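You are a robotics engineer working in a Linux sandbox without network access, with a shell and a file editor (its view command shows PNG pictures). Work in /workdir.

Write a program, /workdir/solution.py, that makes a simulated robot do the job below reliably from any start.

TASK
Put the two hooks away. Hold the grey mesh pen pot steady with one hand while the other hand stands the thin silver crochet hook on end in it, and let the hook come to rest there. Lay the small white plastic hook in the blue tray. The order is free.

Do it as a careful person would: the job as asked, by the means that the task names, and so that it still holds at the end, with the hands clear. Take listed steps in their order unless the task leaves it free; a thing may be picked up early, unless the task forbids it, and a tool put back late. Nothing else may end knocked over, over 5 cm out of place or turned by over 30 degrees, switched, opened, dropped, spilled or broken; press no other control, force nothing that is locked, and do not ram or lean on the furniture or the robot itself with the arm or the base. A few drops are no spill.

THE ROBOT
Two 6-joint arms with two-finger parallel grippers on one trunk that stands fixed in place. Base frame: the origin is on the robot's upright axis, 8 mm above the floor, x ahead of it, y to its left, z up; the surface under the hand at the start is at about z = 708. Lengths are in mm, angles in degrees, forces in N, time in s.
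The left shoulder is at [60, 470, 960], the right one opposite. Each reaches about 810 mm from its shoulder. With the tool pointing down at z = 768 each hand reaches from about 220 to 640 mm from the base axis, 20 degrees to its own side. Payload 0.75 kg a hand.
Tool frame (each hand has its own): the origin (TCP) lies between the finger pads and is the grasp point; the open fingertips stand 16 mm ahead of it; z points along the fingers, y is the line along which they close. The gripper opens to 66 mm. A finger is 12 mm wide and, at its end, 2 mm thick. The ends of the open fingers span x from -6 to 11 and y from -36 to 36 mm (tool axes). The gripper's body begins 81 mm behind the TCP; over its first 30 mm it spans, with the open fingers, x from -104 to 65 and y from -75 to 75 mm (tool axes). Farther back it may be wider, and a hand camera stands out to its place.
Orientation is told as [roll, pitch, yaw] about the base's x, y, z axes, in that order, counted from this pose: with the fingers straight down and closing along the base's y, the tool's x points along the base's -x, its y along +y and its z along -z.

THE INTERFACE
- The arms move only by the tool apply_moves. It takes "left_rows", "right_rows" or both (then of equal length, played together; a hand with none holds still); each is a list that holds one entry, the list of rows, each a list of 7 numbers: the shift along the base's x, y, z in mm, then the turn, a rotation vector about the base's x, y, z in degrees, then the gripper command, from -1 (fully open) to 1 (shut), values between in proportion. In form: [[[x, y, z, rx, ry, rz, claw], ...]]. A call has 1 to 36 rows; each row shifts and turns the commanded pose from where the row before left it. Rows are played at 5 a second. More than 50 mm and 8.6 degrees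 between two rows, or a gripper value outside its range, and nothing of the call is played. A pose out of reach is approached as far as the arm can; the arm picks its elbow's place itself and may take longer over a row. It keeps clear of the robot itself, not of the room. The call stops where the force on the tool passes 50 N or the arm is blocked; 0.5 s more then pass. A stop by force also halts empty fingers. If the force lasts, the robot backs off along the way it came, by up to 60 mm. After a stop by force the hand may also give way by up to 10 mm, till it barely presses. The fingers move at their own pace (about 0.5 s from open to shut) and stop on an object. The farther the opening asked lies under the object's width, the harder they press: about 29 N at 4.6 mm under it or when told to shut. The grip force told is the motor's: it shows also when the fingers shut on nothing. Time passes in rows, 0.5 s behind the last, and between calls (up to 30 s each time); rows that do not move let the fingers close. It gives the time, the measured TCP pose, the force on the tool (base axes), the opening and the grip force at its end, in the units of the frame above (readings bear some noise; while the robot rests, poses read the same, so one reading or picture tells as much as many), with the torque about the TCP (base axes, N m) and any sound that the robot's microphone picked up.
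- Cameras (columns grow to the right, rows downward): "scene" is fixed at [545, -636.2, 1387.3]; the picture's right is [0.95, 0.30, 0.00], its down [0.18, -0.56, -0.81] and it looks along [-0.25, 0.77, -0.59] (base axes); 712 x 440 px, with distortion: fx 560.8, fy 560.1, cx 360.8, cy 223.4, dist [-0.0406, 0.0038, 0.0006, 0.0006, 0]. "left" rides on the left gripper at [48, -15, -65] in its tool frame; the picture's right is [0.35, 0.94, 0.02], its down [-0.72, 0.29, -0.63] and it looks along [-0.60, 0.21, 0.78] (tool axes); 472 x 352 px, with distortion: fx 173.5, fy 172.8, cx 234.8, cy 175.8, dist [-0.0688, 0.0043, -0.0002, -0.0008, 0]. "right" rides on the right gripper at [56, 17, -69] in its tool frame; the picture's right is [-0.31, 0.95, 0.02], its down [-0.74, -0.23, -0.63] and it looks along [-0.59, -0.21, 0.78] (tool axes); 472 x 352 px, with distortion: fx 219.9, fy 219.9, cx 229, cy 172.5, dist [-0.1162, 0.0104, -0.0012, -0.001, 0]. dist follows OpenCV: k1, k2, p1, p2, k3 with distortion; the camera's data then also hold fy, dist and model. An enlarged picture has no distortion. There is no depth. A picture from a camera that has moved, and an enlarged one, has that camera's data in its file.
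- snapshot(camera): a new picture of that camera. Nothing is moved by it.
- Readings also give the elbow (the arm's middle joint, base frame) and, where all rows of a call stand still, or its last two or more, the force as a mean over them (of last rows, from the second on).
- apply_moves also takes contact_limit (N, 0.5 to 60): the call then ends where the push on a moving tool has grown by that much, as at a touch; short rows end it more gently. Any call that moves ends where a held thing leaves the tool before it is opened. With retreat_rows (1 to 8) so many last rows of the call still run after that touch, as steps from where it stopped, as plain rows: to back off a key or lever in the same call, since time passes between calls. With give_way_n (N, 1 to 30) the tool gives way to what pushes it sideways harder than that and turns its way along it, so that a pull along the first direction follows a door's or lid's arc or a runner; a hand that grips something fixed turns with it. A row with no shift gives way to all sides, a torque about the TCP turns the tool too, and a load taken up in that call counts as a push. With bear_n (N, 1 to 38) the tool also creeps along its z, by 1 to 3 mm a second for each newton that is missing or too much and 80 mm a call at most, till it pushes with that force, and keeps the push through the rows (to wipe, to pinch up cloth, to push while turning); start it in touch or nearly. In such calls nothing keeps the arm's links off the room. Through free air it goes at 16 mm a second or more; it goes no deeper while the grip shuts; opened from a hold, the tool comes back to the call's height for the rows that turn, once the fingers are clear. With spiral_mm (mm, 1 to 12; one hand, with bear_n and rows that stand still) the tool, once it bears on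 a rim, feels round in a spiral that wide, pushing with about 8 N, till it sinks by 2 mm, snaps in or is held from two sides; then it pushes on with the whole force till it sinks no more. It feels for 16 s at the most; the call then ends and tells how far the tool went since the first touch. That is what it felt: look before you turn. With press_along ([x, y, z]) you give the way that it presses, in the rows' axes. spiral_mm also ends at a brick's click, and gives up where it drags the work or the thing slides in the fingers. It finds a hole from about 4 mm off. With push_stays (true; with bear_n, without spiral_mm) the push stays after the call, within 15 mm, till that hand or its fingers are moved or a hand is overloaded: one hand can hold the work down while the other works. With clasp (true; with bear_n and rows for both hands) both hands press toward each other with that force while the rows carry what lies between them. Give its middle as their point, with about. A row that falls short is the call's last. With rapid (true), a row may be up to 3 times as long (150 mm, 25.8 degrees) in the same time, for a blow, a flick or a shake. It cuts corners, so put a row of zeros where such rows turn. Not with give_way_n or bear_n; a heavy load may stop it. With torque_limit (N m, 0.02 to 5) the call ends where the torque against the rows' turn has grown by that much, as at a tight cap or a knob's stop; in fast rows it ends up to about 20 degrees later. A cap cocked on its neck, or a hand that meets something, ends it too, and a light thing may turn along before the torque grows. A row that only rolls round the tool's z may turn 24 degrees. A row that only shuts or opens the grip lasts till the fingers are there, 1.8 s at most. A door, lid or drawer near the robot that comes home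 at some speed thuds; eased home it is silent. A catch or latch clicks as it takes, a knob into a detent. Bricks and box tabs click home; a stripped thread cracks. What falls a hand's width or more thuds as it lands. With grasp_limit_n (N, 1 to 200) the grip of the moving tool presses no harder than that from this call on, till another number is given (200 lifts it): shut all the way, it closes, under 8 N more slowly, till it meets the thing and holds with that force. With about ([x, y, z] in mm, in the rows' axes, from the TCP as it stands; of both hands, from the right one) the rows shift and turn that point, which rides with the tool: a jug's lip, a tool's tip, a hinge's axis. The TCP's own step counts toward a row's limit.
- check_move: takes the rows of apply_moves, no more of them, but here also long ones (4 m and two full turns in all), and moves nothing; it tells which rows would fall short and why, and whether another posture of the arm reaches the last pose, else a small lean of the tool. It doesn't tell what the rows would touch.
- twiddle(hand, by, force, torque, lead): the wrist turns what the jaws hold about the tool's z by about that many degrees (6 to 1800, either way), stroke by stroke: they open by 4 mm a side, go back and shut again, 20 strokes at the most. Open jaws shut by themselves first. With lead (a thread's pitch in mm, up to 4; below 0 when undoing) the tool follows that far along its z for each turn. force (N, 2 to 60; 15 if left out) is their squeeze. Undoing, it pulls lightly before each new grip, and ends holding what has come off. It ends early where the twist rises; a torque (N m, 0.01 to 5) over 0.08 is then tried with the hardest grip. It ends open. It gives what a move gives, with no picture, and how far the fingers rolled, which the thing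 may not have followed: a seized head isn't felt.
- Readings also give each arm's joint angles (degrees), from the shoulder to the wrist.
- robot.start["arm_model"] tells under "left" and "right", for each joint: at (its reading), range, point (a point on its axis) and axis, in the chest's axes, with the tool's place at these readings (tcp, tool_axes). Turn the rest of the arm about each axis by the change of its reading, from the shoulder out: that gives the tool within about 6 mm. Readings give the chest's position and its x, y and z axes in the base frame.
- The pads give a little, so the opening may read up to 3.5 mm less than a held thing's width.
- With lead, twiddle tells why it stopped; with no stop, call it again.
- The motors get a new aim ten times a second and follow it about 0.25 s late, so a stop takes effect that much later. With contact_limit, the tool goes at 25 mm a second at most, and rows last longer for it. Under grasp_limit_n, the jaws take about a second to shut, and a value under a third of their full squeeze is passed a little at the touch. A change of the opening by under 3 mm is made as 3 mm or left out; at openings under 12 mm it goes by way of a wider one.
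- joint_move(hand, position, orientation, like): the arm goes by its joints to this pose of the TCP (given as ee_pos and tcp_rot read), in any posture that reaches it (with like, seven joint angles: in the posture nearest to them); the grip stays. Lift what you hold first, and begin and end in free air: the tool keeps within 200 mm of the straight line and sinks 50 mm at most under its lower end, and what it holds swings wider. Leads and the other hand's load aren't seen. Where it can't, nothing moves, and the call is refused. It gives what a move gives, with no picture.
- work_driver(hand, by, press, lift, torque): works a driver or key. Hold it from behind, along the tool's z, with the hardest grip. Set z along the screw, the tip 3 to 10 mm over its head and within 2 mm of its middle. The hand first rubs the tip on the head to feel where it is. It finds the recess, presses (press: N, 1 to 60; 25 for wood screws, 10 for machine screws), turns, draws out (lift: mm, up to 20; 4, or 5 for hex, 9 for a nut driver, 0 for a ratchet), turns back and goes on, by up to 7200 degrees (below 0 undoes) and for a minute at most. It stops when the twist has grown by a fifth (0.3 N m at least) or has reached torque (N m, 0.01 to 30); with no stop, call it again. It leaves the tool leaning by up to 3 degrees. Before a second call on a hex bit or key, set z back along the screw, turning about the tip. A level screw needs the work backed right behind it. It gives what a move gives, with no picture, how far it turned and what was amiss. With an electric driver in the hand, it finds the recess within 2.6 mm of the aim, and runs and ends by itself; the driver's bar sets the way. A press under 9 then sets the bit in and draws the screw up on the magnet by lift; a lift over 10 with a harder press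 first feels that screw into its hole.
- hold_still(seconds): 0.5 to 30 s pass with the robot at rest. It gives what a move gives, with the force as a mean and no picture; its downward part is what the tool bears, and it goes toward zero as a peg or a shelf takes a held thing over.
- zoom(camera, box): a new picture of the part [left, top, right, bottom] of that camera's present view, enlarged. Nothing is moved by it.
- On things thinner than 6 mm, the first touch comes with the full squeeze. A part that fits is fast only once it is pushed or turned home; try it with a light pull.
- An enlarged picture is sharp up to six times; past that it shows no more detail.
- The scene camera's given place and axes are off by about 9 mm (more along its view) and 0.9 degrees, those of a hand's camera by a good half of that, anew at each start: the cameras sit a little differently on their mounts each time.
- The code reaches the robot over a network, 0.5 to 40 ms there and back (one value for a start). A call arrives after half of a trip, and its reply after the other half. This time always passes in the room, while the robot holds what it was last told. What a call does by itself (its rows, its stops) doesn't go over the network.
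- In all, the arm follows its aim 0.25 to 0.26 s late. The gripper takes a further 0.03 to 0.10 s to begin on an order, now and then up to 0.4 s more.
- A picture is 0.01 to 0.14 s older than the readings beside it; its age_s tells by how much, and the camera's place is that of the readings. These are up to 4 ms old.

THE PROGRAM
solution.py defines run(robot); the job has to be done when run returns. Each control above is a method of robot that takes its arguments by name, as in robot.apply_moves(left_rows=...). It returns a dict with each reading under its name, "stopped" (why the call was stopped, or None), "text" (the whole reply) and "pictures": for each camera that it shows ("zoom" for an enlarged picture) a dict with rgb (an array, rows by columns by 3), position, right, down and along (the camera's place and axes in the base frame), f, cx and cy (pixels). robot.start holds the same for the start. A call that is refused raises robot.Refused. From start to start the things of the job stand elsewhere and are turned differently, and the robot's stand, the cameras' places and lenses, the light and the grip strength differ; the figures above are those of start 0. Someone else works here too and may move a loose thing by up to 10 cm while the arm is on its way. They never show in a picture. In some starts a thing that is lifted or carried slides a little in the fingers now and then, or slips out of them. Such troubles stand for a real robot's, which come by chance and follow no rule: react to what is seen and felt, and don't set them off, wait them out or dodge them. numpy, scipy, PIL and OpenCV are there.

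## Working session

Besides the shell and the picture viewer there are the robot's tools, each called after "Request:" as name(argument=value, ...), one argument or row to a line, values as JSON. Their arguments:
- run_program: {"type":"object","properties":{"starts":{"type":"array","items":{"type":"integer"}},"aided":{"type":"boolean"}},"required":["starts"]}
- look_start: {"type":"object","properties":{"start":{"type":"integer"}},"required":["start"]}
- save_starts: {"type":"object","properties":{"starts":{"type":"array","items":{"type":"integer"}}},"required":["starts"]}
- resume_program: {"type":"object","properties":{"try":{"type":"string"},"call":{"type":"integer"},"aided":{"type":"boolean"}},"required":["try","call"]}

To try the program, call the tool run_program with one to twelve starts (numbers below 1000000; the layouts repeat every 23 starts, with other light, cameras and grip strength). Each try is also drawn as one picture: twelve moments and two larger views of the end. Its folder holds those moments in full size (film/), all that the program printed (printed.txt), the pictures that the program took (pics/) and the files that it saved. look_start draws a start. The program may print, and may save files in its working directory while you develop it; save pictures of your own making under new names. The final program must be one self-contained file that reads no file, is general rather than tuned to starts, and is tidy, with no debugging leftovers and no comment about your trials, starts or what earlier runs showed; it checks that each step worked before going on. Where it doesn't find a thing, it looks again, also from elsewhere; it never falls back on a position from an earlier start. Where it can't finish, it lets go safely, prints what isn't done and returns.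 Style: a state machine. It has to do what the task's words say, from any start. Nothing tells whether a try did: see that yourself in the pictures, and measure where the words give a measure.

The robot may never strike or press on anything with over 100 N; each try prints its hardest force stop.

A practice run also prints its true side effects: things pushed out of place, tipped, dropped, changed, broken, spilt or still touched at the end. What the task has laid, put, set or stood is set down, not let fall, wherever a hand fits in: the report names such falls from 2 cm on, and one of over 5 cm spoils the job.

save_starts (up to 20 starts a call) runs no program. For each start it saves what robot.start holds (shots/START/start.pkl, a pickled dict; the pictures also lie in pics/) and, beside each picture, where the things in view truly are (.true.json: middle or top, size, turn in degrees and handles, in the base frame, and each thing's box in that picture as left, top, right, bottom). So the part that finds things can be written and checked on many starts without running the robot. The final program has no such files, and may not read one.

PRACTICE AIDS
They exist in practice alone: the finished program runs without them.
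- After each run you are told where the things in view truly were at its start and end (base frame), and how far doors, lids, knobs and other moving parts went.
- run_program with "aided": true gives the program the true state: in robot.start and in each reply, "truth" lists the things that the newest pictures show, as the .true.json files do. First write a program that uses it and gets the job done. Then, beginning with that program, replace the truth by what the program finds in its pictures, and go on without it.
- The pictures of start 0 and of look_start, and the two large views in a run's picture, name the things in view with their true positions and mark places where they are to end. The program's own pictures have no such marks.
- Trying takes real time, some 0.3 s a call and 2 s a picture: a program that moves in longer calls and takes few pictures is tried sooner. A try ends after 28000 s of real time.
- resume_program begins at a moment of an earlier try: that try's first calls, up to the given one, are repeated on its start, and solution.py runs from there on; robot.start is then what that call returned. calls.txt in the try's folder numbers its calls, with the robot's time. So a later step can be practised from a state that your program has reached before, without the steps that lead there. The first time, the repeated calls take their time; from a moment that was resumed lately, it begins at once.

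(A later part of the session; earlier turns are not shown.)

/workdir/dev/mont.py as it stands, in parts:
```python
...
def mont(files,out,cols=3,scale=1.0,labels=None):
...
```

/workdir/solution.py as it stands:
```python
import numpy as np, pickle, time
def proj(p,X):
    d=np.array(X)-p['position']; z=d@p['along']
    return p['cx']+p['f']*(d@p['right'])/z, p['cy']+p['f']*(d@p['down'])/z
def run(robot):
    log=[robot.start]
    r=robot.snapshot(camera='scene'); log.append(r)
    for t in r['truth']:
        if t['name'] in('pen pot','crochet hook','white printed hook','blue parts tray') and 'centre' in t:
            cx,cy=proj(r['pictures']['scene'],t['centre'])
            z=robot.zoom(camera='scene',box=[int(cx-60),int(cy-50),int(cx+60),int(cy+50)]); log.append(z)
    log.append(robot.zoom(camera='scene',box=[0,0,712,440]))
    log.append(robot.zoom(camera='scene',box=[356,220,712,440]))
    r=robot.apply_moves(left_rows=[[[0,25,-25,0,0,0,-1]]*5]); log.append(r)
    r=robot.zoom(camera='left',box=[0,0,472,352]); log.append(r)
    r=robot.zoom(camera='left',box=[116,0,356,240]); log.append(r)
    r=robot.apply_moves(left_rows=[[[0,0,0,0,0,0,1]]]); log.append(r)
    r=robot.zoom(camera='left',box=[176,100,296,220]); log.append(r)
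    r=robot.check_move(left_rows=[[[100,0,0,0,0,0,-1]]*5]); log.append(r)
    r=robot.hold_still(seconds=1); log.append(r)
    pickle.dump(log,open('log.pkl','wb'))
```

View /workdir/tmp/m.png

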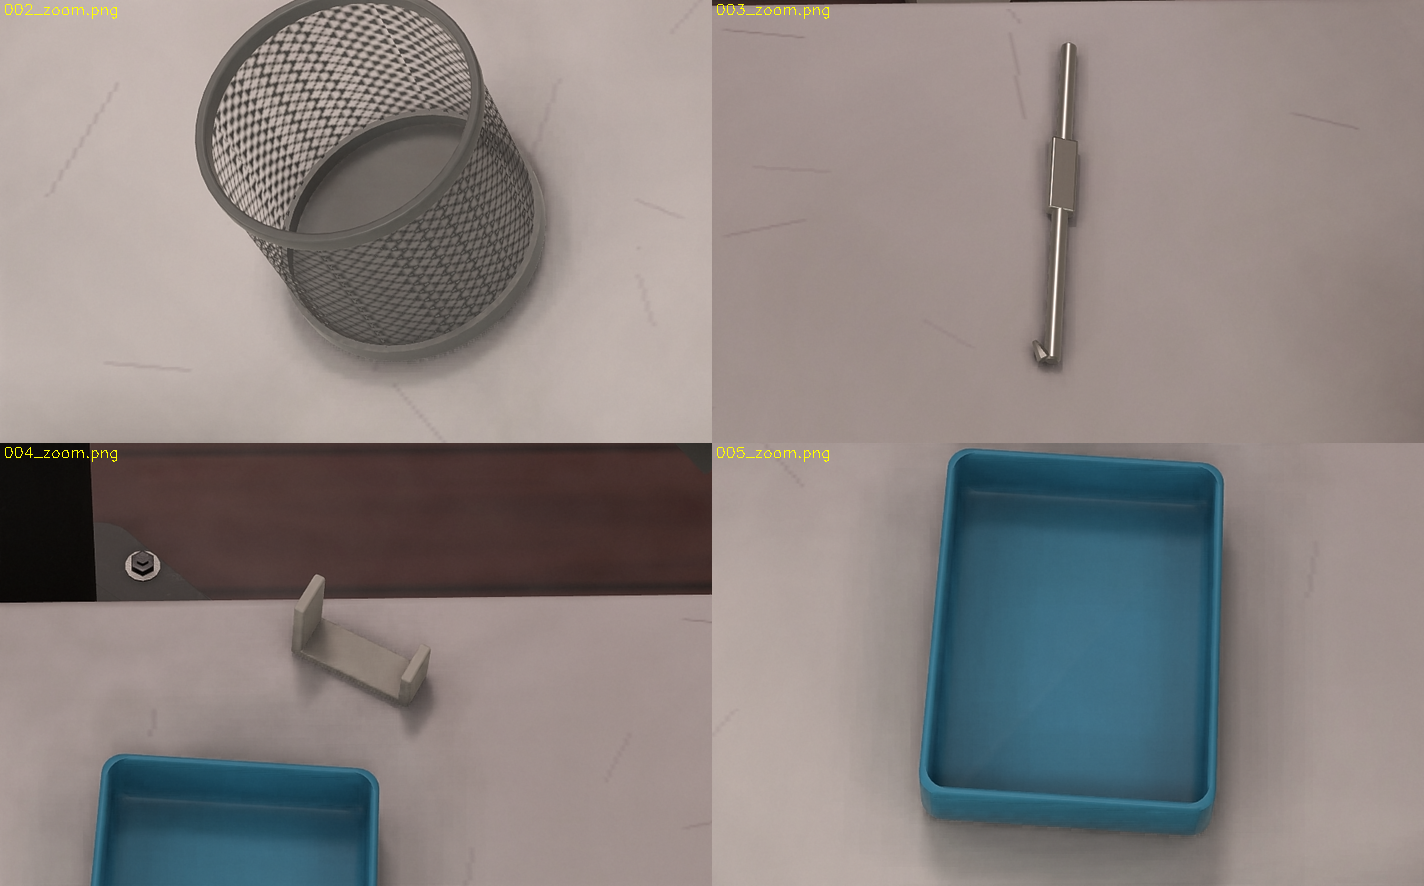

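View /workdir/tmp/m2.png

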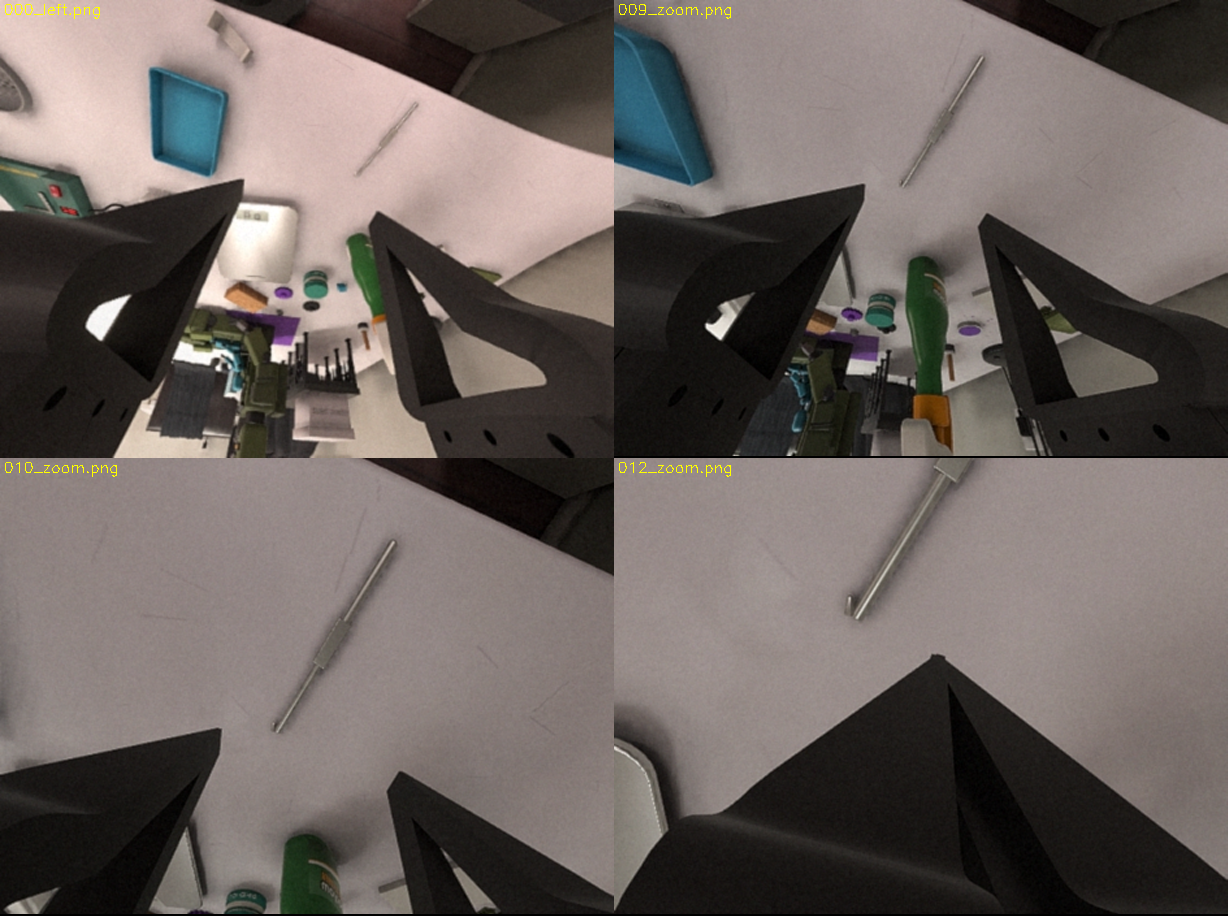

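```bash
cd /workdir; cat > dev/maps.py <<'E'
import json,cv2,numpy as np,sys
sys.path.insert(0,'dev'); from mont import mont
ims=[]
names=set()
for s in range(23):
    T={}
    for ss in (s,s+23):
      if ss>39: continue
      for c in ['scene','left','right']:
        for t in json.load(open(f'shots/{ss}/pics/000_{c}.true.json'))['things']:
            if 'centre' in t: T.setdefault(t['name'],t)
            elif t['name']=='blue parts tray': T.setdefault('traytop',dict(t,centre=t['top'],size=t['size']+[20]))
    im=np.full((300,450,3),255,np.uint8)
    P=lambda x,y:(int(270-y*0.33),int(290-x*0.33))
    cv2.rectangle(im,P(0,600),P(190,-600),(90,90,90),-1)
    for y in(470,-470): cv2.circle(im,P(60,y),5,(0,0,255),-1)
    for n,t in T.items():
        c=np.array(t['centre'][:2])
        if 'size' in t:
            a=np.radians(t['yaw']); sz=t['size']
            if n=='crochet hook': a+=np.radians(120); sz=[np.hypot(*sz[:2]),5,5]
            u=np.array([np.cos(a),np.sin(a)]);v=np.array([-u[1],u[0]])
            pts=np.array([P(*(c+i*u*sz[0]/2+j*v*sz[1]/2)) for i,j in((1,1),(1,-1),(-1,-1),(-1,1))])
            col=(0,0,255) if sz[2]>120 else (255,0,0) if 'tray' in n else (0,130,0) if 'hook' in n else (0,0,0)
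            if n=='pen pot': cv2.circle(im,P(*c),int(sz[0]/6),(200,0,200),2)
            else: cv2.polylines(im,[pts],True,col,1)
            if n=='crochet hook': cv2.circle(im,P(*(c+u*sz[0]/2)),3,col,-1)
            names.add((n,round(sz[2]/T['pen pot']['size'][2],1)))
        elif n=='press handle': cv2.circle(im,P(*t['handles'][0][:2]),12,(0,0,255),1)
    cv2.putText(im,str(T['pen pot']['foot_top_z'][0]),(40,14),0,0.5,(0,0,0)); cv2.putText(im,str(s),(3,30),0,0.5,(0,0,0))
    ims.append(im)
mont(ims,'tmp/m.png',4)
print(sorted(names))
E
python3 dev/maps.py
cat > dev/kin.py <<'E'
import numpy as np, pickle, time
from scipy.spatial.transform import Rotation as Rot
R0=np.diag([-1.,1,-1])
SH={'left':np.array([60.,470,960]),'right':np.array([60.,-470,960])}
L1,L2,L3,OFF=305.9,300.0,199.7,np.radians(11.25)
def Rz(a): c,s=np.cos(a),np.sin(a); return np.array([[c,-s,0],[s,c,0],[0,0,1]])
def Ry(a): c,s=np.cos(a),np.sin(a); return np.array([[c,0,s],[0,1,0],[-s,0,c]])
def Rx(a): c,s=np.cos(a),np.sin(a); return np.array([[1,0,0],[0,c,-s],[0,s,c]])
def pose(r,h):
    return np.array(r[h+'_ee_pos'],float), Rot.from_euler('xyz',r[h+'_tcp_rot'],degrees=True).as_matrix()@R0
def joints(r,h):
    q=np.radians(np.delete(r[h+'_joint angles'],2))
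    return q*([-1,1,1,-1,1,-1] if h=='left' else 1)
def fk(h,q):
    A=Rz(q[0]); e=SH[h]+A@Ry(q[1]+OFF)[:,2]*L1
    B=A@Ry(q[1]+q[2]); w=e+B[:,2]*L2
    R=B@Rz(q[3])@Ry(q[4])@Rz(q[5])
    return w+R[:,2]*L3,R
def ik(h,p,R):
    w=p-R[:,2]*L3-SH[h]; q0=np.arctan2(w[1],w[0]); r=np.hypot(w[0],w[1]); d=np.linalg.norm(w)
    c=(d*d-L1*L1-L2*L2)/(2*L1*L2)
    if abs(c)>0.97: return None
    b=np.arccos(c); a=np.arctan2(r,w[2])-np.arctan2(L2*np.sin(b),L1+L2*np.cos(b))
    q1=a-OFF;q2=b+OFF
    W=(Rz(q0)@Ry(q1+q2)).T@R
    q4=np.arccos(np.clip(W[2,2],-1,1)); q3=np.arctan2(W[1,2],W[0,2]); q5=np.arctan2(W[2,1],-W[2,0])
    return np.array([q0,q1,q2,q3,q4,q5])
def tool(heading,tilt,roll=0):
    return Rz(np.radians(heading))@Ry(np.radians(180-tilt))@Rz(np.radians(roll))
class Bot:
    def __init__(s,robot):
        s.r=robot; s.last=robot.start; s.log=[('start',robot.start,None)]
        s.cmd={h:pose(s.last,h) for h in SH}; s.claw={h:-1 for h in SH}
    def rows(s,h,poses,tag='move',**kw):
        p,R=s.cmd[h]; rows=[]
        for p2,R2 in poses:
            rows.append([*map(float,p2-p),*map(float,Rot.from_matrix(R2@R.T).as_rotvec(degrees=True)),float(s.claw[h])]); p,R=p2,R2
        for i in range(0,len(rows),36):
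            s.last=s.r.apply_moves(**{h+'_rows':[rows[i:i+36]]},**kw)
            if s.last['stopped']: break
        s.cmd[h]=(p,R)
        s.log.append((tag,s.last,dict(h=h,cmd=s.cmd[h])))
        return s.last
    def line(s,h,p2,R2=None,step=25,**kw):
        p,R=s.cmd[h]; R2=R if R2 is None else R2; p2=np.array(p2,float)
        rv=Rot.from_matrix(R2@R.T).as_rotvec()
        n=int(max(1,np.ceil(np.linalg.norm(p2-p)/step),np.ceil(np.degrees(np.linalg.norm(rv))/7)))
        return s.rows(h,[(p+(p2-p)*t,Rot.from_rotvec(rv*t).as_matrix()@R) for t in np.arange(1,n+1)/n],**kw)
    def jmove(s,h,p2,R2,**kw):
        qa=ik(h,*s.cmd[h]); qb=ik(h,p2,R2)
        if qa is None: qa=joints(s.last,h)
        n=1
        while True:
            P=[fk(h,qa+(qb-qa)*t) for t in np.arange(0,n+1)/n]
            if all(np.linalg.norm(a[0]-b[0])<35 and Rot.from_matrix(a[1]@b[1].T).magnitude()<np.radians(7.5) for a,b in zip(P,P[1:])): break
            n+=1
        return s.rows(h,P[1:],**kw)
    def grip(s,h,c,n=1,**kw):
        s.claw[h]=c; return s.rows(h,[s.cmd[h]]*n,**kw)
    def pic(s,cam,box=None,tag='pic'):
        r=s.r.snapshot(camera=cam) if box is None else s.r.zoom(camera=cam,box=[int(b) for b in box])
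        s.log.append((tag,r,dict(cam=cam,read=s.last))); return r
    def save(s): pickle.dump(s.log,open('log.pkl','wb'))
def thing(r,n,key='centre'):
    for t in r['truth']:
        if t['name']==n and key in t: return t
E
cat dev/kin.py > solution.py; cat >> solution.py <<'E'
def run(robot):
    b=Bot(robot); rng=np.random.default_rng(1)
    tray=np.array(thing(robot.start,'blue parts tray','top')['top']); zt=tray[2]-3
    rod=np.array(thing(robot.start,'crochet hook')['centre'])
    try:
        b.jmove('right',np.array([300.,-400,1120]),tool(0,0))
        for k in range(4): b.grip('left',-1,tag='zero')
        for h in ('left','right'):
            n=0
            while n<(16 if h=='left' else 8):
                hd=np.degrees(np.arctan2(*(tray-SH[h])[1::-1]))
                R=tool(hd+rng.uniform(-40,40),rng.choice([0,0,20,45]),rng.uniform(-150,150))
                cam=b.r.start['pictures'][h]; p0,Rs=pose(b.r.start,h)
                cp=Rs.T@(cam['position']-p0); v=Rs.T@(cam['along']-0.5*cam['down']); v/=np.linalg.norm(v)
                p=tray-R@(cp+v*rng.uniform(220,380))
                q=ik(h,p,R)
                if q is None or p[2]<max(zt+170,900) or abs(q[5])>2.8 or abs(q[3])>2 or not 0.4<q[4]<2.05 or p[0]>tray[0]+30 or p[0]<230: continue
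                n+=1
                b.jmove(h,p,R); b.grip(h,-1,2,tag='settle'); b.pic(h,[0,0,472,352],tag='cal')
            b.jmove(h,np.array([300.,400 if h=='left' else -400,1120]),tool(0,0))
        h='left'
        p=rod+[0,-60,40]
        b.jmove(h,p+[0,0,100],tool(0,0)); b.line(h,p); b.grip(h,0,tag='settle')
        for k in range(16):
            b.line(h,b.cmd[h][0]-[0,0,3],tag='down')
        b.pic(h,[156,96,316,216])
        for k in range(12):
            b.line(h,b.cmd[h][0]+[0,0,4],tag='up')
        b.line(h,b.cmd[h][0]-[0,0,50],step=4,tag='touch',contact_limit=6)
        for k in range(2): b.grip('left',0,tag='zero')
        b.line(h,b.cmd[h][0]+[0,0,50],tag='up')
    finally: b.save()
E
```

```text
[('bed glue pot', 0.4), ('bed glue pot', 0.5), ('blue mounting block', 0.2), ('blue parts tray', 0.2), ('blue parts tray', 0.3), ('crochet hook', 0.0), ('crochet hook', 0.1), ('dryer plug', 0.4), ('grey filament spool', 0.5), ('grey phone stand', 0.8), ('insert press', 2.0), ('insert press', 2.1), ('insert press', 2.2), ('insert press', 2.3), ('insert press', 2.4), ('kitchen scale', 0.2), ('lid', 0.1), ('pen pot', 1.0), ('plate cleaner bottle', 2.1), ('plate cleaner bottle', 2.2), ('plate cleaner bottle', 2.3), ('plate cleaner bottle', 2.4), ('plate cleaner bottle', 2.5), ('press plug', 0.4), ('press plug', 0.5), ('spool dryer', 0.8), ('teal glue applicator', 0.7), ('teal glue applicator', 0.8), ('traytop', 0.2), ('white printed hook', 0.3)]
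```

View /workdir/tmp/m.png

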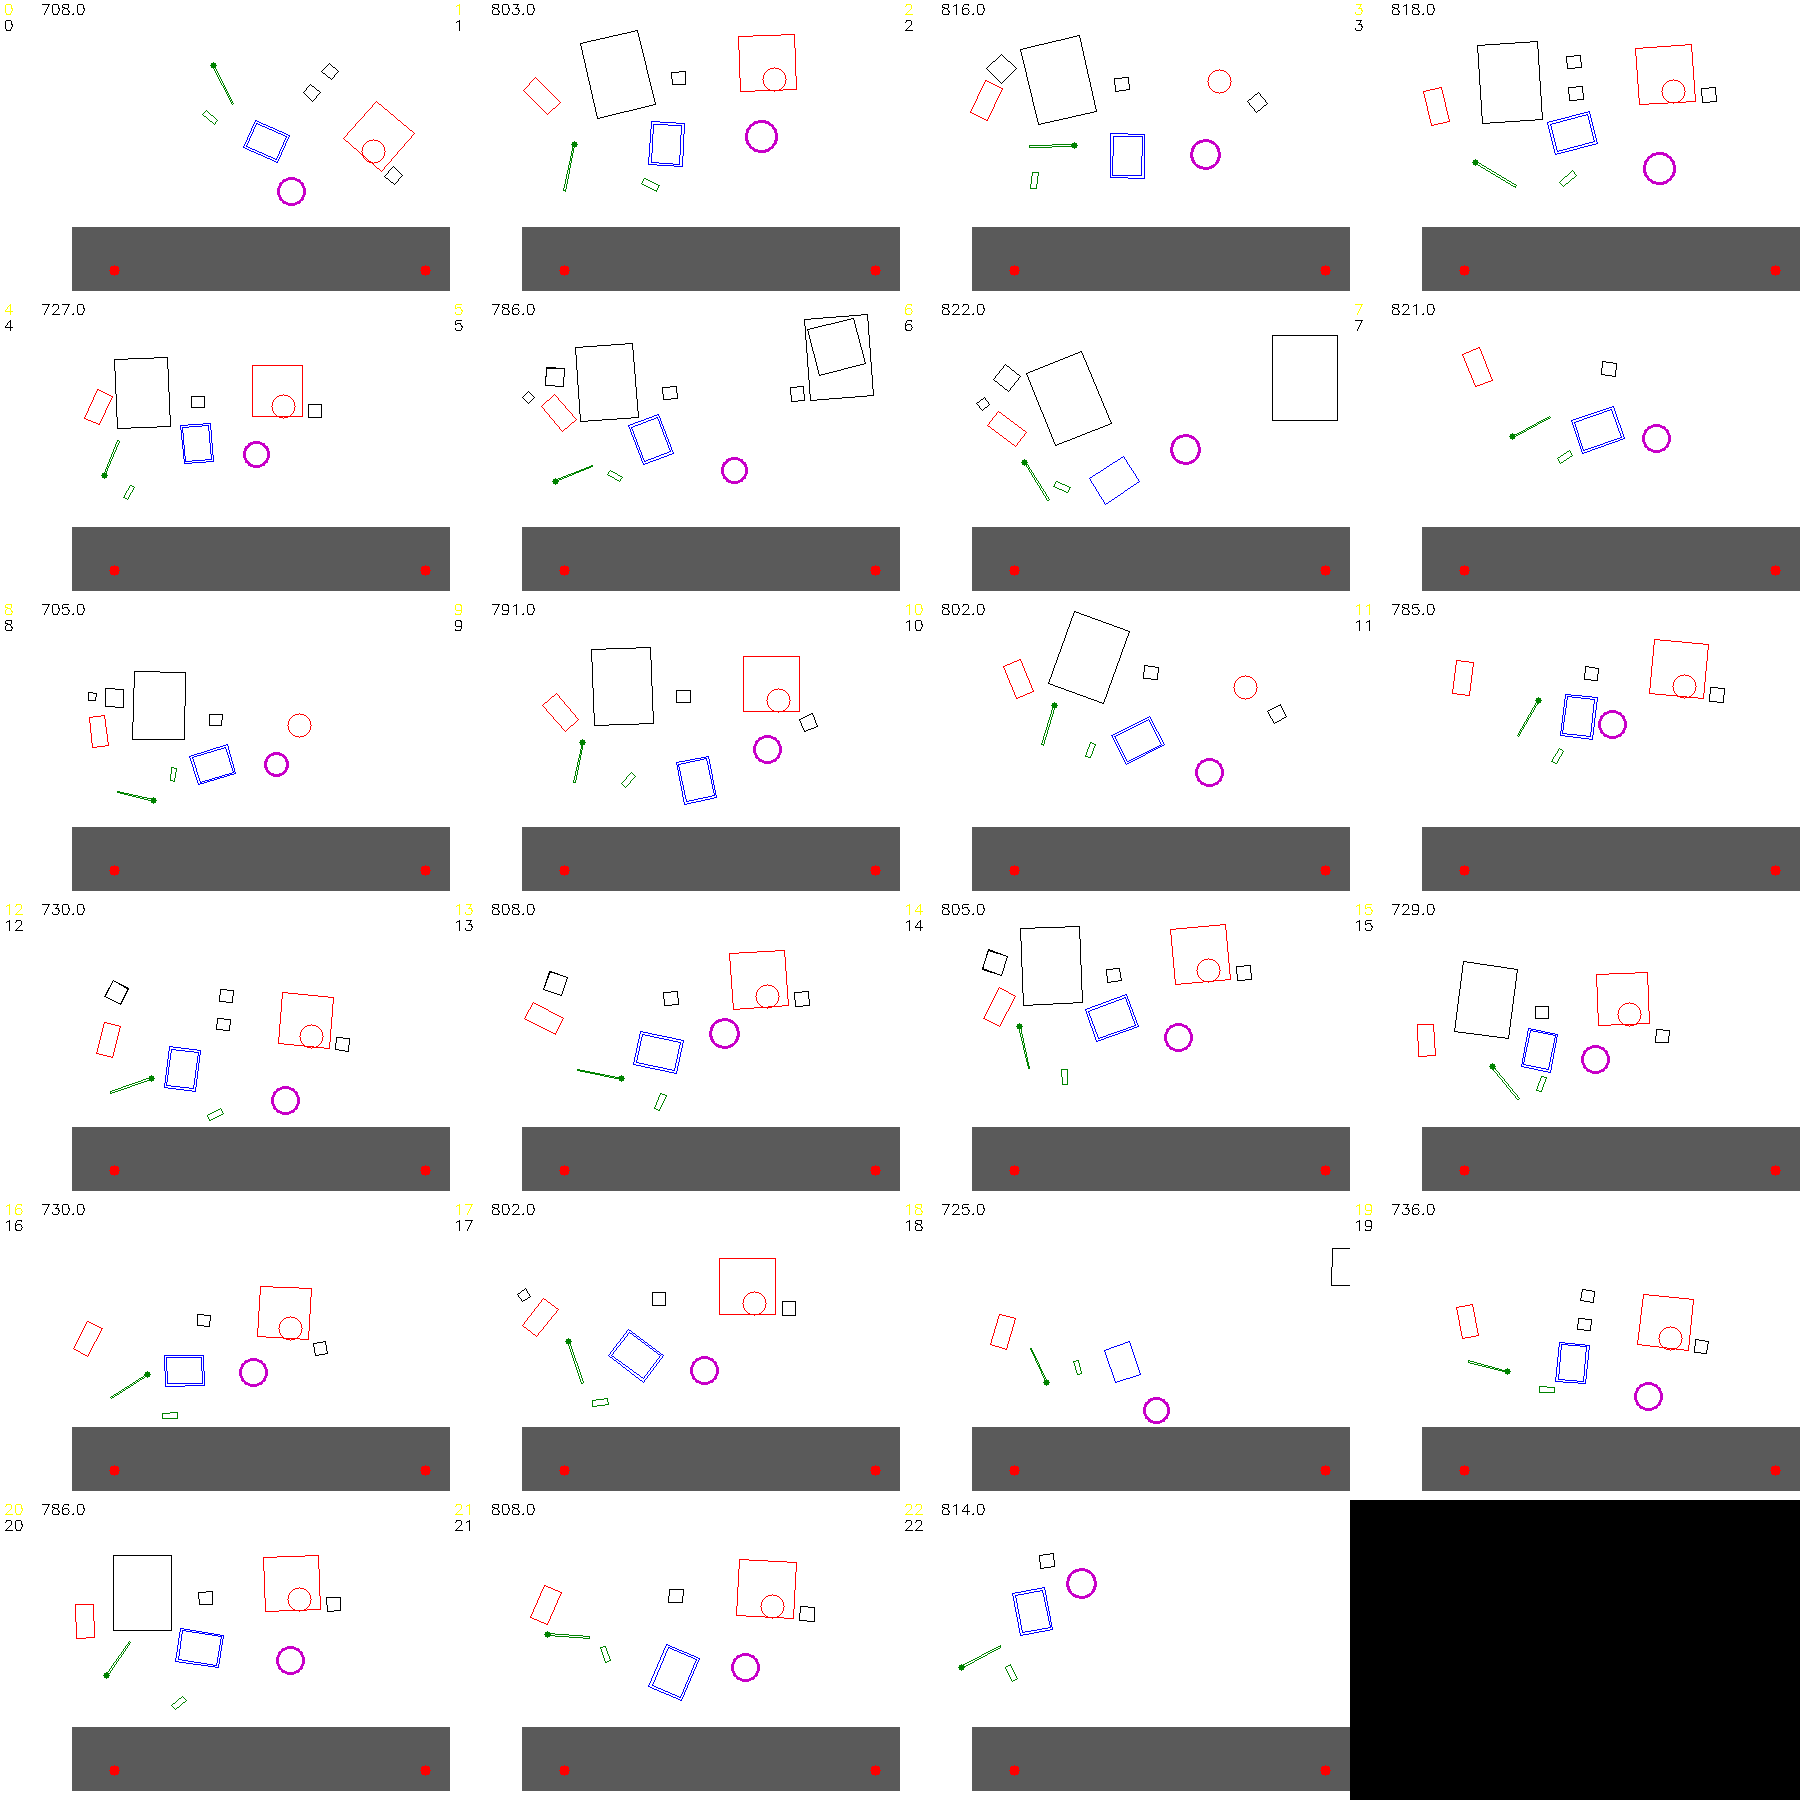

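Request:
run_program(
  starts=[2,19,7],
  aided=true,
)

```text
start 2: the program ran to its end; ended at 146 s after 115 calls; force stops 0; side effects: none; picture: runs/005_start2/film.png
truly, at the start (base frame, mm): pen pot middle [410.0, -107.0, 869.0], turned 72.0 degrees; crochet hook middle [437.0, 358.0, 819.0], turned 151.0 degrees; pot top [410.0, -107.0, 820.0], turned 72.0 degrees; white printed hook middle [332.0, 411.0, 832.0], turned -8.0 degrees; blue parts tray top [406.0, 129.0, 819.0], turned -91.0 degrees; blue parts tray middle [406.0, 129.0, 830.0], turned -1.0 degrees; kitchen scale tare button middle [560.0, 259.0, 836.0], slid to -0.0 (shut 0.0, open 2.0); plate cleaner bottle trigger middle [604.0, 543.0, 1009.0], turned to -0.0 degrees (shut 0.0, open 20.0); press heater switch middle [617.0, -64.0, 852.0], turned to -12.0 degrees (shut -12.0, open 12.0); plate cleaner bottle middle [574.0, 556.0, 936.0], turned 156.0 degrees; press plug middle [624.0, 146.0, 861.0], turned 5.0 degrees; kitchen scale middle [636.0, 337.0, 826.0], turned -77.0 degrees; press cord middle [642.0, 37.0, 837.0]; press handle middle [696.0, -144.0, 969.0], slid to -0.0 (shut 0.0, open 48.0); blue mounting block middle [568.0, -265.0, 827.0], turned 37.0 degrees; lid middle [670.0, 511.0, 859.0], turned -45.0 degrees
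truly, at the end (base frame, mm): pen pot middle [410.0, -107.0, 869.0], turned 72.0 degrees; crochet hook middle [439.0, 358.0, 819.0], turned 150.0 degrees; pot top [410.0, -107.0, 820.0], turned 72.0 degrees; white printed hook middle [332.0, 411.0, 832.0], turned -8.0 degrees; blue parts tray top [406.0, 129.0, 819.0], turned -91.0 degrees; kitchen scale tare button middle [560.0, 259.0, 836.0], slid to -0.0 (shut 0.0, open 2.0); blue parts tray middle [406.0, 129.0, 830.0], turned -1.0 degrees; kitchen scale middle [636.0, 337.0, 826.0], turned -77.0 degrees; press plug middle [624.0, 146.0, 861.0], turned 5.0 degrees; plate cleaner bottle middle [574.0, 556.0, 936.0], turned 156.0 degrees; lid middle [670.0, 511.0, 859.0], turned -45.0 degrees; plate cleaner bottle trigger middle [604.0, 543.0, 1009.0], turned to -0.0 degrees (shut 0.0, open 20.0); bed glue pot middle [670.0, 511.0, 839.0], turned -45.0 degrees; dryer plug middle [720.0, 154.0, 861.0], turned 5.0 degrees; press cord middle [642.0, 37.0, 837.0]; purple printed gear middle [765.0, 507.0, 825.0], turned 23.0 degrees
truly, parts that move: kitchen scale tare button slides from 0 (shut) to 2 (open) mm: -0 at the start, -0 to -0 on the way, -0 at the end; plate cleaner bottle trigger turns from 0 (shut) to 20 (open) degrees: -0 at the start, -0 to -0 on the way, -0 at the end; press heater switch turns from -12 (shut) to 12 (open) degrees: -12 at the start, -12 to -12 on the way, -12 at the end; press handle slides from 0 (shut) to 48 (open) mm: -0 at the start, -0 to -0 on the way, -0 at the end; dryer heat dial turns from 0 (shut) to 90 (open) degrees: 0 at the start, 0 to 0 on the way, 0 at the end; dryer start key slides from 0 (shut) to 2 (open) mm: -0 at the start, -0 to -0 on the way, -0 at the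 end; brass insert slides from 0 (shut) to 6 (open) mm: 0 at the start, 0 to 0 on the way, 0 at the end

start 19: the program ran to its end; ended at 145 s after 116 calls; force stops 1, the hardest at 50 N; side effects: none; picture: runs/005_start19/film.png
truly, at the start (base frame, mm): pen pot middle [282.0, -87.0, 784.0], turned -130.0 degrees; crochet hook middle [374.0, 400.0, 739.0], turned 135.0 degrees; pot top [282.0, -87.0, 740.0], turned -130.0 degrees; white printed hook middle [304.0, 221.0, 751.0], turned 89.0 degrees; blue parts tray top [384.0, 144.0, 739.0], turned -95.0 degrees; press heater switch middle [460.0, -75.0, 768.0], turned to -12.0 degrees (shut -12.0, open 12.0); press handle middle [516.0, -158.0, 873.0], slid to -0.0 (shut 0.0, open 43.0); press plug middle [502.0, 108.0, 776.0], turned -6.0 degrees; press cord middle [499.0, 10.0, 755.0]; blue parts tray middle [384.0, 144.0, 749.0], turned -5.0 degrees; plate cleaner bottle trigger middle [539.0, 469.0, 909.0], turned to -0.0 degrees (shut 0.0, open 20.0); plate cleaner bottle middle [510.0, 463.0, 844.0], turned -169.0 degrees; insert press middle [508.0, -138.0, 839.0], turned -6.0 degrees; dryer plug middle [588.0, 98.0, 776.0], turned -6.0 degrees; kitchen scale tare button middle [477.0, 236.0, 754.0], slid to -0.0 (shut 0.0, open 2.0); blue mounting block middle [434.0, -246.0, 746.0], turned -6.0 degrees
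truly, at the end (base frame, mm): pen pot middle [282.0, -87.0, 784.0], turned -130.0 degrees; crochet hook middle [373.0, 401.0, 739.0], turned 131.0 degrees; pot top [282.0, -87.0, 740.0], turned -130.0 degrees; white printed hook middle [304.0, 221.0, 751.0], turned 89.0 degrees; blue parts tray top [384.0, 144.0, 739.0], turned -95.0 degrees; kitchen scale tare button middle [477.0, 236.0, 754.0], slid to -0.0 (shut 0.0, open 2.0); plate cleaner bottle middle [510.0, 463.0, 844.0], turned -169.0 degrees; blue parts tray middle [384.0, 144.0, 749.0], turned -5.0 degrees; kitchen scale middle [564.0, 279.0, 745.0], turned -96.0 degrees; plate cleaner bottle trigger middle [539.0, 469.0, 909.0], turned to -0.0 degrees (shut 0.0, open 20.0); lid middle [602.0, 415.0, 773.0], turned -112.0 degrees; bed glue pot middle [602.0, 415.0, 756.0], turned -112.0 degrees; press plug middle [502.0, 108.0, 776.0], turned -6.0 degrees; dryer plug middle [588.0, 98.0, 776.0], turned -6.0 degrees; purple printed gear middle [680.0, 431.0, 745.0], turned -55.0 degrees; dryer heat dial middle [426.0, -425.0, 786.0], turned to 0.0 degrees (shut 0.0, open 90.0)
truly, parts that move: press heater switch turns from -12 (shut) to 12 (open) degrees: -12 at the start, -12 to -12 on the way, -12 at the end; press handle slides from 0 (shut) to 43 (open) mm: -0 at the start, -0 to -0 on the way, -0 at the end; plate cleaner bottle trigger turns from 0 (shut) to 20 (open) degrees: -0 at the start, -0 to -0 on the way, -0 at the end; kitchen scale tare button slides from 0 (shut) to 2 (open) mm: -0 at the start, -0 to -0 on the way, -0 at the end; dryer heat dial turns from 0 (shut) to 90 (open) degrees: 0 at the start, 0 to 0 on the way, 0 at the end; dryer start key slides from 0 (shut) to 1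 (open) mm: -0 at the start, -0 to -0 on the way, -0 at the end; dryer lid turns from 0 (shut) to 100 (open) degrees: -0 at the start, -0 to -0 on the way, -0 at the end; light strip switch turns from -12 (shut) to 12 (open) degrees: 12 at the start, 12 to 12 on the way, 12 at the end

start 7: the program ran to its end; ended at 158 s after 115 calls; force stops 0; side effects: none; picture: runs/005_start7/film.png
truly, at the start (base frame, mm): pen pot middle [459.0, -111.0, 870.0], turned -10.0 degrees; crochet hook middle [494.0, 269.0, 824.0], turned -2.0 degrees; pot top [459.0, -111.0, 825.0], turned -10.0 degrees; white printed hook middle [403.0, 166.0, 836.0], turned -56.0 degrees; blue parts tray top [486.0, 67.0, 824.0], turned 19.0 degrees; dryer heat dial middle [581.0, -562.0, 877.0], turned to 0.0 degrees (shut 0.0, open 90.0); blue parts tray middle [486.0, 67.0, 836.0], turned 109.0 degrees; heat key middle [627.0, -723.0, 879.0], slid to -0.0 (shut 0.0, open 2.0); light strip switch middle [632.0, -697.0, 881.0], turned to 12.0 degrees (shut -12.0, open 12.0); home key middle [624.0, -750.0, 879.0], slid to -0.0 (shut 0.0, open 2.0); stop key middle [621.0, -777.0, 879.0], slid to -0.0 (shut 0.0, open 2.0); print key middle [618.0, -804.0, 879.0], slid to -0.0 (shut 0.0, open 2.0); model dial middle [654.0, -717.0, 888.0], turned to 0.0 degrees (shut 0.0, open 90.0); printer power switch middle [646.0, -802.0, 881.0], turned to 12.0 degrees (shut -12.0, open 12.0); kitchen scale tare button middle [642.0, 177.0, 842.0], slid to -0.0 (shut 0.0, open 2.0); plate cleaner bottle middle [675.0, 432.0, 942.0], turned -158.0 degrees
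truly, at the end (base frame, mm): pen pot middle [459.0, -111.0, 870.0], turned -10.0 degrees; crochet hook middle [494.0, 269.0, 824.0], turned -2.0 degrees; pot top [459.0, -111.0, 825.0], turned -10.0 degrees; white printed hook middle [403.0, 166.0, 836.0], turned -56.0 degrees; blue parts tray top [486.0, 67.0, 824.0], turned 19.0 degrees; blue parts tray middle [486.0, 67.0, 836.0], turned 109.0 degrees; kitchen scale tare button middle [642.0, 177.0, 842.0], slid to -0.0 (shut 0.0, open 2.0); press plug middle [670.0, 34.0, 866.0], turned -7.0 degrees; kitchen scale middle [741.0, 225.0, 831.0], turned -97.0 degrees; plate cleaner bottle middle [675.0, 432.0, 942.0], turned -158.0 degrees; dryer plug middle [765.0, 22.0, 866.0], turned -7.0 degrees; lid middle [783.0, 367.0, 861.0], turned -81.0 degrees; bed glue pot middle [783.0, 367.0, 843.0], turned -81.0 degrees; press cord middle [666.0, -76.0, 843.0]; dryer start key middle [597.0, -423.0, 866.0], slid to -0.0 (shut 0.0, open 2.0); purple printed gear middle [858.0, 356.0, 831.0], turned -7.0 degrees
truly, parts that move: dryer heat dial turns from 0 (shut) to 90 (open) degrees: 0 at the start, 0 to 0 on the way, 0 at the end; heat key slides from 0 (shut) to 2 (open) mm: -0 at the start, -0 to -0 on the way, -0 at the end; light strip switch turns from -12 (shut) to 12 (open) degrees: 12 at the start, 12 to 12 on the way, 12 at the end; home key slides from 0 (shut) to 2 (open) mm: -0 at the start, -0 to -0 on the way, -0 at the end; stop key slides from 0 (shut) to 2 (open) mm: -0 at the start, -0 to -0 on the way, -0 at the end; print key slides from 0 (shut) to 2 (open) mm: -0 at the start, -0 to -0 on the way, -0 at the end; model dial turns from 0 (shut) to 90 (open) degrees: 0 at the start, 0 to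 0 on the way, 0 at the end; printer power switch turns from -12 (shut) to 12 (open) degrees: 12 at the start, 12 to 12 on the way, 12 at the end
```

```bash
cd /workdir; ls runs; cat > dev/showlog.py <<'E'
import sys; sys.path.insert(0,'dev')
from kin import *
np.set_printoptions(precision=1,suppress=True,linewidth=200)
L=pickle.load(open(sys.argv[1]+'/log.pkl','rb'))
for tag,r,x in L[1:]:
    if 'h' in x and tag in sys.argv[2:]:
        h=x['h']; p,R=pose(r,h); pf,Rf=fk(h,joints(r,h))
        print(tag,h[0],r['time'],p,'err',p-x['cmd'][0],Rot.from_matrix(R@x['cmd'][1].T).as_rotvec(degrees=True),'F',np.array(r[h+'_force']),'fk',pf-p,r['stopped'] or '')
E
python3 dev/showlog.py runs/005_start2 zero settle down up touch
```

```text
003_start1
004_start1
005_start19
005_start2
005_start7
zero l 4.6 [ 353.1  308.6 1109. ] err [ 0.2 -0.1  0. ] [-0.1  0.   0. ] F [ 4.6 -3.7  5.9] fk [-0.1 -0.1  0.5] 
zero l 5.3 [ 353.1  308.6 1109. ] err [ 0.2 -0.1  0. ] [-0.1  0.   0. ] F [ 5.5 -3.9  6.2] fk [-0.1 -0.1  0.5] 
zero l 6.1 [ 353.1  308.6 1109. ] err [ 0.2 -0.1  0. ] [-0.1  0.   0. ] F [ 5.3 -3.3  6.5] fk [-0.1 -0.1  0.5] 
zero l 6.8 [ 353.1  308.6 1109. ] err [ 0.2 -0.1  0. ] [-0.1  0.   0. ] F [ 4.9 -3.2  6.8] fk [-0.1 -0.1  0.5] 
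settle l 10.7 [ 255.4  255.7 1046.8] err [-0.8 -0.1 -0.4] [1.4 0.4 0.8] F [ 6.6 -7.3  5.9] fk [0.2 0.1 0. ] 
settle l 15.1 [ 284.2  293.6 1019.1] err [-0.7 -0.2  6.2] [-0.9 -0.6 -0.2] F [ 0.1 -3.1  4.4] fk [0.6 0.1 0.5] 
settle l 20.4 [ 361.1  190.7 1077. ] err [-3.   0.9 -1.7] [1.3 0.2 0.4] F [-9.5  9.4 -7.3] fk [-0.3 -0.2  0.1] 
settle l 24.2 [ 326.7  170.4 1072.2] err [ 1.8 -2.8 -6.4] [0.9 0.4 0.2] F [  8.9 -11.7   4.5] fk [-0.1 -0.2 -0. ] 
settle l 27.2 [ 410.9  121.2 1031.7] err [-1.1  1.6 -1.5] [ 0.9 -0.3 -0.6] F [-12.7  12.6  -6.5] fk [ 0.3 -0.5 -0.1] 
settle l 30.1 [ 395.1  113.8 1086.7] err [ 0.7  1.1 -1. ] [ 0.1 -0.3  0.6] F [-18.   19.5 -14.5] fk [-0.1 -0.3 -0.2] 
settle l 32.9 [401.1 121.5 998.5] err [  0.6  -0.6 -14.8] [1.  1.6 0.4] F [ 16.9 -18.4   5.3] fk [0.4 0.2 0.2] 
settle l 35.6 [399.8 123.5 974.1] err [ -0.9   0.2 -13.9] [0.9 2.  0.1] F [ 15.7 -16.5   4.2] fk [ 0.1 -0.4 -0.3] 
settle l 38.8 [ 397.6  119.5 1028.8] err [ -0.1  -0.3 -13.2] [ 1.   0.9 -0.2] F [ 1.3 -0.7 -4. ] fk [ 0.1 -0.4  0.1] 
settle l 43.1 [ 400.   148.4 1095.3] err [ 0.6 -2.5 -8.5] [0.9 2.2 0.1] F [ -9.8   8.  -11.7] fk [-0.4 -0.2  0.1] 
settle l 45.5 [399.2 130.  979.6] err [  1.    0.6 -13.5] [ 1.3  2.7 -0.1] F [ 16.3 -15.9   4.1] fk [ 0.3 -0.3  0.5] 
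settle l 47.4 [397.2 129.1 982.5] err [ -0.8   0.4 -17.4] [ 1.4  2.9 -0.1] F [ 1.  -0.1 -8.2] fk [ 0.2 -0.2 -0.2] 
settle l 49.9 [ 325.1  160.4 1019.2] err [-1.6 -1.2 -8.2] [1.2 2.3 0.2] F [  9.4 -14.    4.7] fk [-0.1 -0.3 -0.1] 
settle l 57.7 [ 334.1  281.  1006.8] err [-1.2  0.2 -1.7] [1.3 0.9 0.2] F [11.6 -3.8  2.5] fk [ 0.4 -0.3  0.2] 
settle l 61.4 [ 410.1  125.4 1001.9] err [-2.2  1.6 -1.8] [ 0.5 -0.4 -0. ] F [-12.8  13.8  -5.9] fk [-0.2 -0.5  0.1] 
settle l 69.2 [ 411.4  140.  1031.2] err [-0.4  1.  -5.1] [1.6 1.8 0.1] F [ 1.6 -0.8  1.2] fk [ 0.1 -0.   0.1] 
settle r 78.9 [407.4 -73.6 989.5] err [-1.6 -4.6  3.3] [ 0.3  0.  -0.8] F [-10.9  -9.4  -0.8] fk [ 0.3 -0.   0.4] 
settle r 85.2 [ 274.9  -23.4 1050.3] err [ 1.8  0.7 -6.2] [-2.9  2.3 -0.2] F [ 5.  13.7  1.3] fk [ 0.2  0.  -0.1] 
settle r 88.6 [ 308.4  -20.2 1018.3] err [-1.1 -0.9  8.9] [0.1 1.2 1.3] F [-2.1 -1.8  3.8] fk [ 0.3 -0.2 -0.2] 
settle r 91.8 [283.2  64.7 990.8] err [ 0.1 -3.5  3.6] [-1.3  2.   0.3] F [ -3.6 -20.   -3.3] fk [ 0.2 -0.4 -0.2] 
settle r 98.8 [ 329.7   66.6 1015.7] err [-2.7 -0.9  2.5] [-1.  -1.1  0.2] F [-14.6 -30.9 -11.2] fk [ 0.1 -0.1  0.4] 
settle r 102.9 [ 236.6   20.4 1000.1] err [ 0.  -0.4 -9.6] [-1.   0.3  0.2] F [ 2.2 21.3  1.4] fk [-0.1 -0.2  0.3] 
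settle r 108.5 [ 264.3   21.5 1014.7] err [ -0.9   0.2 -10.5] [-3.6  2.  -0.3] F [ 2.5 14.6 -0.7] fk [0.4 0.2 0.4] 
settle r 111.9 [ 364.9  -47.4 1016.1] err [-0.5  1.6 -7.4] [-2.2  2.5  1.4] F [13.6 13.4  2.6] fk [ 0.1  0.  -0. ] 
settle l 120.9 [436.5 299.8 863.4] err [-0.5  1.8  4.4] [-0.2 -0.6 -0.1] F [2.1 0.  4.8] fk [0.3 0.1 0.1] 
down l 121.7 [436.7 299.1 860.2] err [-0.3  1.1  4.2] [-0.2 -0.5 -0.1] F [ 2.4 -0.3  4.6] fk [-0.   0.  -0.3] 
down l 122.4 [436.8 299.1 856.9] err [-0.2  1.1  3.9] [-0.2 -0.6 -0.1] F [ 3.1 -0.8  5.3] fk [ 0.2 -0.1 -0. ] 
down l 123.2 [436.2 298.4 853.8] err [-0.8  0.4  3.8] [-0.2 -0.6 -0.1] F [ 3.5 -0.3  5.8] fk [0.3 0.  0.3] 
down l 123.9 [436.2 298.5 851.5] err [-0.8  0.5  4.5] [-0.2 -0.6 -0.1] F [ 2.  -0.4  6.7] fk [ 0.1 -0.   0. ] 
down l 124.7 [436.3 298.7 848.8] err [-0.7  0.7  4.8] [-0.2 -0.6 -0.1] F [ 3.1 -1.1  6. ] fk [ 0.2 -0.3  0.2] 
down l 125.4 [436.5 298.4 845.9] err [-0.5  0.4  4.9] [-0.2 -0.6 -0.1] F [ 2.9 -0.5  5.2] fk [-0.1  0.1  0. ] 
down l 126.2 [436.  298.7 843.1] err [-1.   0.7  5.1] [-0.2 -0.6 -0.1] F [ 3.8 -1.3  5.8] fk [ 0.1 -0.1  0.1] 
down l 126.9 [435.8 298.9 839.7] err [-1.2  0.9  4.7] [-0.2 -0.6 -0.1] F [ 2.3 -1.5  5.7] fk [-0.  -0.2 -0.2] 
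down l 127.7 [436.3 298.5 837.6] err [-0.7  0.5  5.6] [-0.2 -0.7 -0.1] F [ 2.3 -0.3  7.7] fk [-0.1  0.1 -0.3] 
down l 128.4 [436.6 298.4 837.3] err [-0.4  0.4  8.3] [-0.3 -0.8  0.1] F [ 1.9 -0.7 12. ] fk [0.3 0.1 0.1] 
down l 129.2 [437.3 298.3 837.3] err [ 0.3  0.3 11.3] [-0.4 -1.   0.1] F [ 2.2 -1.7 18.9] fk [-0.   0.1 -0.4] 
down l 129.9 [437.5 298.2 837.1] err [ 0.5  0.2 14.1] [-0.5 -1.2  0.2] F [ 2.  -0.9 23.7] fk [-0.   0.1  0.2] 
down l 130.7 [437.8 298.1 837.1] err [ 0.8  0.1 17.1] [-0.5 -1.3  0.3] F [ 0.7 -1.1 27. ] fk [ 0.   0.  -0.2] 
down l 131.4 [438.1 297.8 836.8] err [ 1.1 -0.2 19.8] [-0.6 -1.5  0.5] F [-0.7  0.4 31.6] fk [0.1 0.2 0.1] 
down l 132.2 [438.4 297.7 836.8] err [ 1.4 -0.3 22.8] [-0.7 -1.7  0.6] F [-2.4 -0.2 37. ] fk [ 0.   0.1 -0. ] 
down l 132.9 [438.8 297.7 836.6] err [ 1.8 -0.3 25.6] [-0.8 -1.9  0.7] F [-3.7  1.5 41.4] fk [-0.4  0.1 -0.2] 
up l 133.7 [438.9 297.7 836.7] err [ 1.9 -0.3 21.7] [-0.8 -2.   0.6] F [-6.4  1.7 34.9] fk [-0.   0.2 -0.3] 
up l 134.4 [438.9 297.7 836.8] err [ 1.9 -0.3 17.8] [-0.7 -2.   0.6] F [-7.2  2.9 27.4] fk [0.2 0.1 0.3] 
up l 135.2 [438.6 298.  837. ] err [ 1.6  0.  14. ] [-0.7 -1.9  0.4] F [-6.4  2.3 19.2] fk [-0.2  0.1  0.1] 
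up l 135.9 [438.4 297.8 837.2] err [ 1.4 -0.2 10.2] [-0.6 -1.7 -0.1] F [-7.8  2.2 11.1] fk [0.  0.4 0.3] 
up l 136.7 [437.5 298.3 837.6] err [0.5 0.3 6.6] [-0.5 -1.5 -0.2] F [-5.4  1.2  6.5] fk [-0.   0.3 -0.2] 
up l 137.4 [434.1 299.8 836.7] err [-2.9  1.8  1.7] [-0.1 -0.5 -0.2] F [-7.8  2.5  2. ] fk [ 0.3  0.2 -0. ] 
up l 138.2 [432.5 300.8 836.5] err [-4.5  2.8 -2.5] [ 0.2 -0.  -0.2] F [-3.   1.3 -0.4] fk [0.  0.1 0.2] 
up l 138.9 [430.3 301.7 836.8] err [-6.7  3.7 -6.2] [ 0.4  0.6 -0.2] F [-7.5  2.6 -3.8] fk [ 0.3  0.  -0.1] 
up l 139.7 [429.2 302.3 837.3] err [-7.8  4.3 -9.7] [ 0.6  1.  -0.2] F [-3.6  2.2 -7.5] fk [ 0.4 -0.1  0.3] 
up l 140.4 [429.1 302.1 838.9] err [ -7.9   4.1 -12.1] [ 0.8  1.4 -0.2] F [-2.3  1.3 -9.1] fk [0.4 0.2 0.4] 
up l 141.2 [429.  302.4 842.9] err [ -8.    4.4 -12.1] [ 0.8  1.4 -0.2] F [-1.8  1.1 -9.7] fk [-0.1  0.1 -0.3] 
up l 141.9 [428.3 302.4 847. ] err [ -8.7   4.4 -12. ] [ 0.8  1.4 -0.2] F [-0.9  0.3 -9.2] fk [ 0.2  0.3 -0.4] 
touch l 143.8 [435.6 299.1 845.3] err [-1.4  1.1 36.3] [-0.1 -0.5 -0.2] F [ 3.4 -1.7 -1.8] fk [-0.3  0.2 -0.2] stopped in row 6 (left hand): the force on the tool changed by as much as was asked; the commanded pose now lies on the row's line, as far along as the tool got
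zero l 144.5 [432.7 299.7 845.4] err [-4.3  1.7 36.4] [ 0.1  0.3 -0.1] F [-0.9  0.2 -2.1] fk [-0.   0.5 -0.3] 
zero l 145.3 [432.7 299.7 845.4] err [-4.3  1.7 36.4] [ 0.1  0.3 -0.1] F [-1.2 -0.4 -1.8] fk [-0.   0.5 -0.3] 
up l 146.2 [431.5 300.7 884. ] err [-5.5  2.7 25. ] [ 0.7  1.5 -0.2] F [-1.7 -0.3 -8.2] fk [-0.4  0.2 -0.4] 
```

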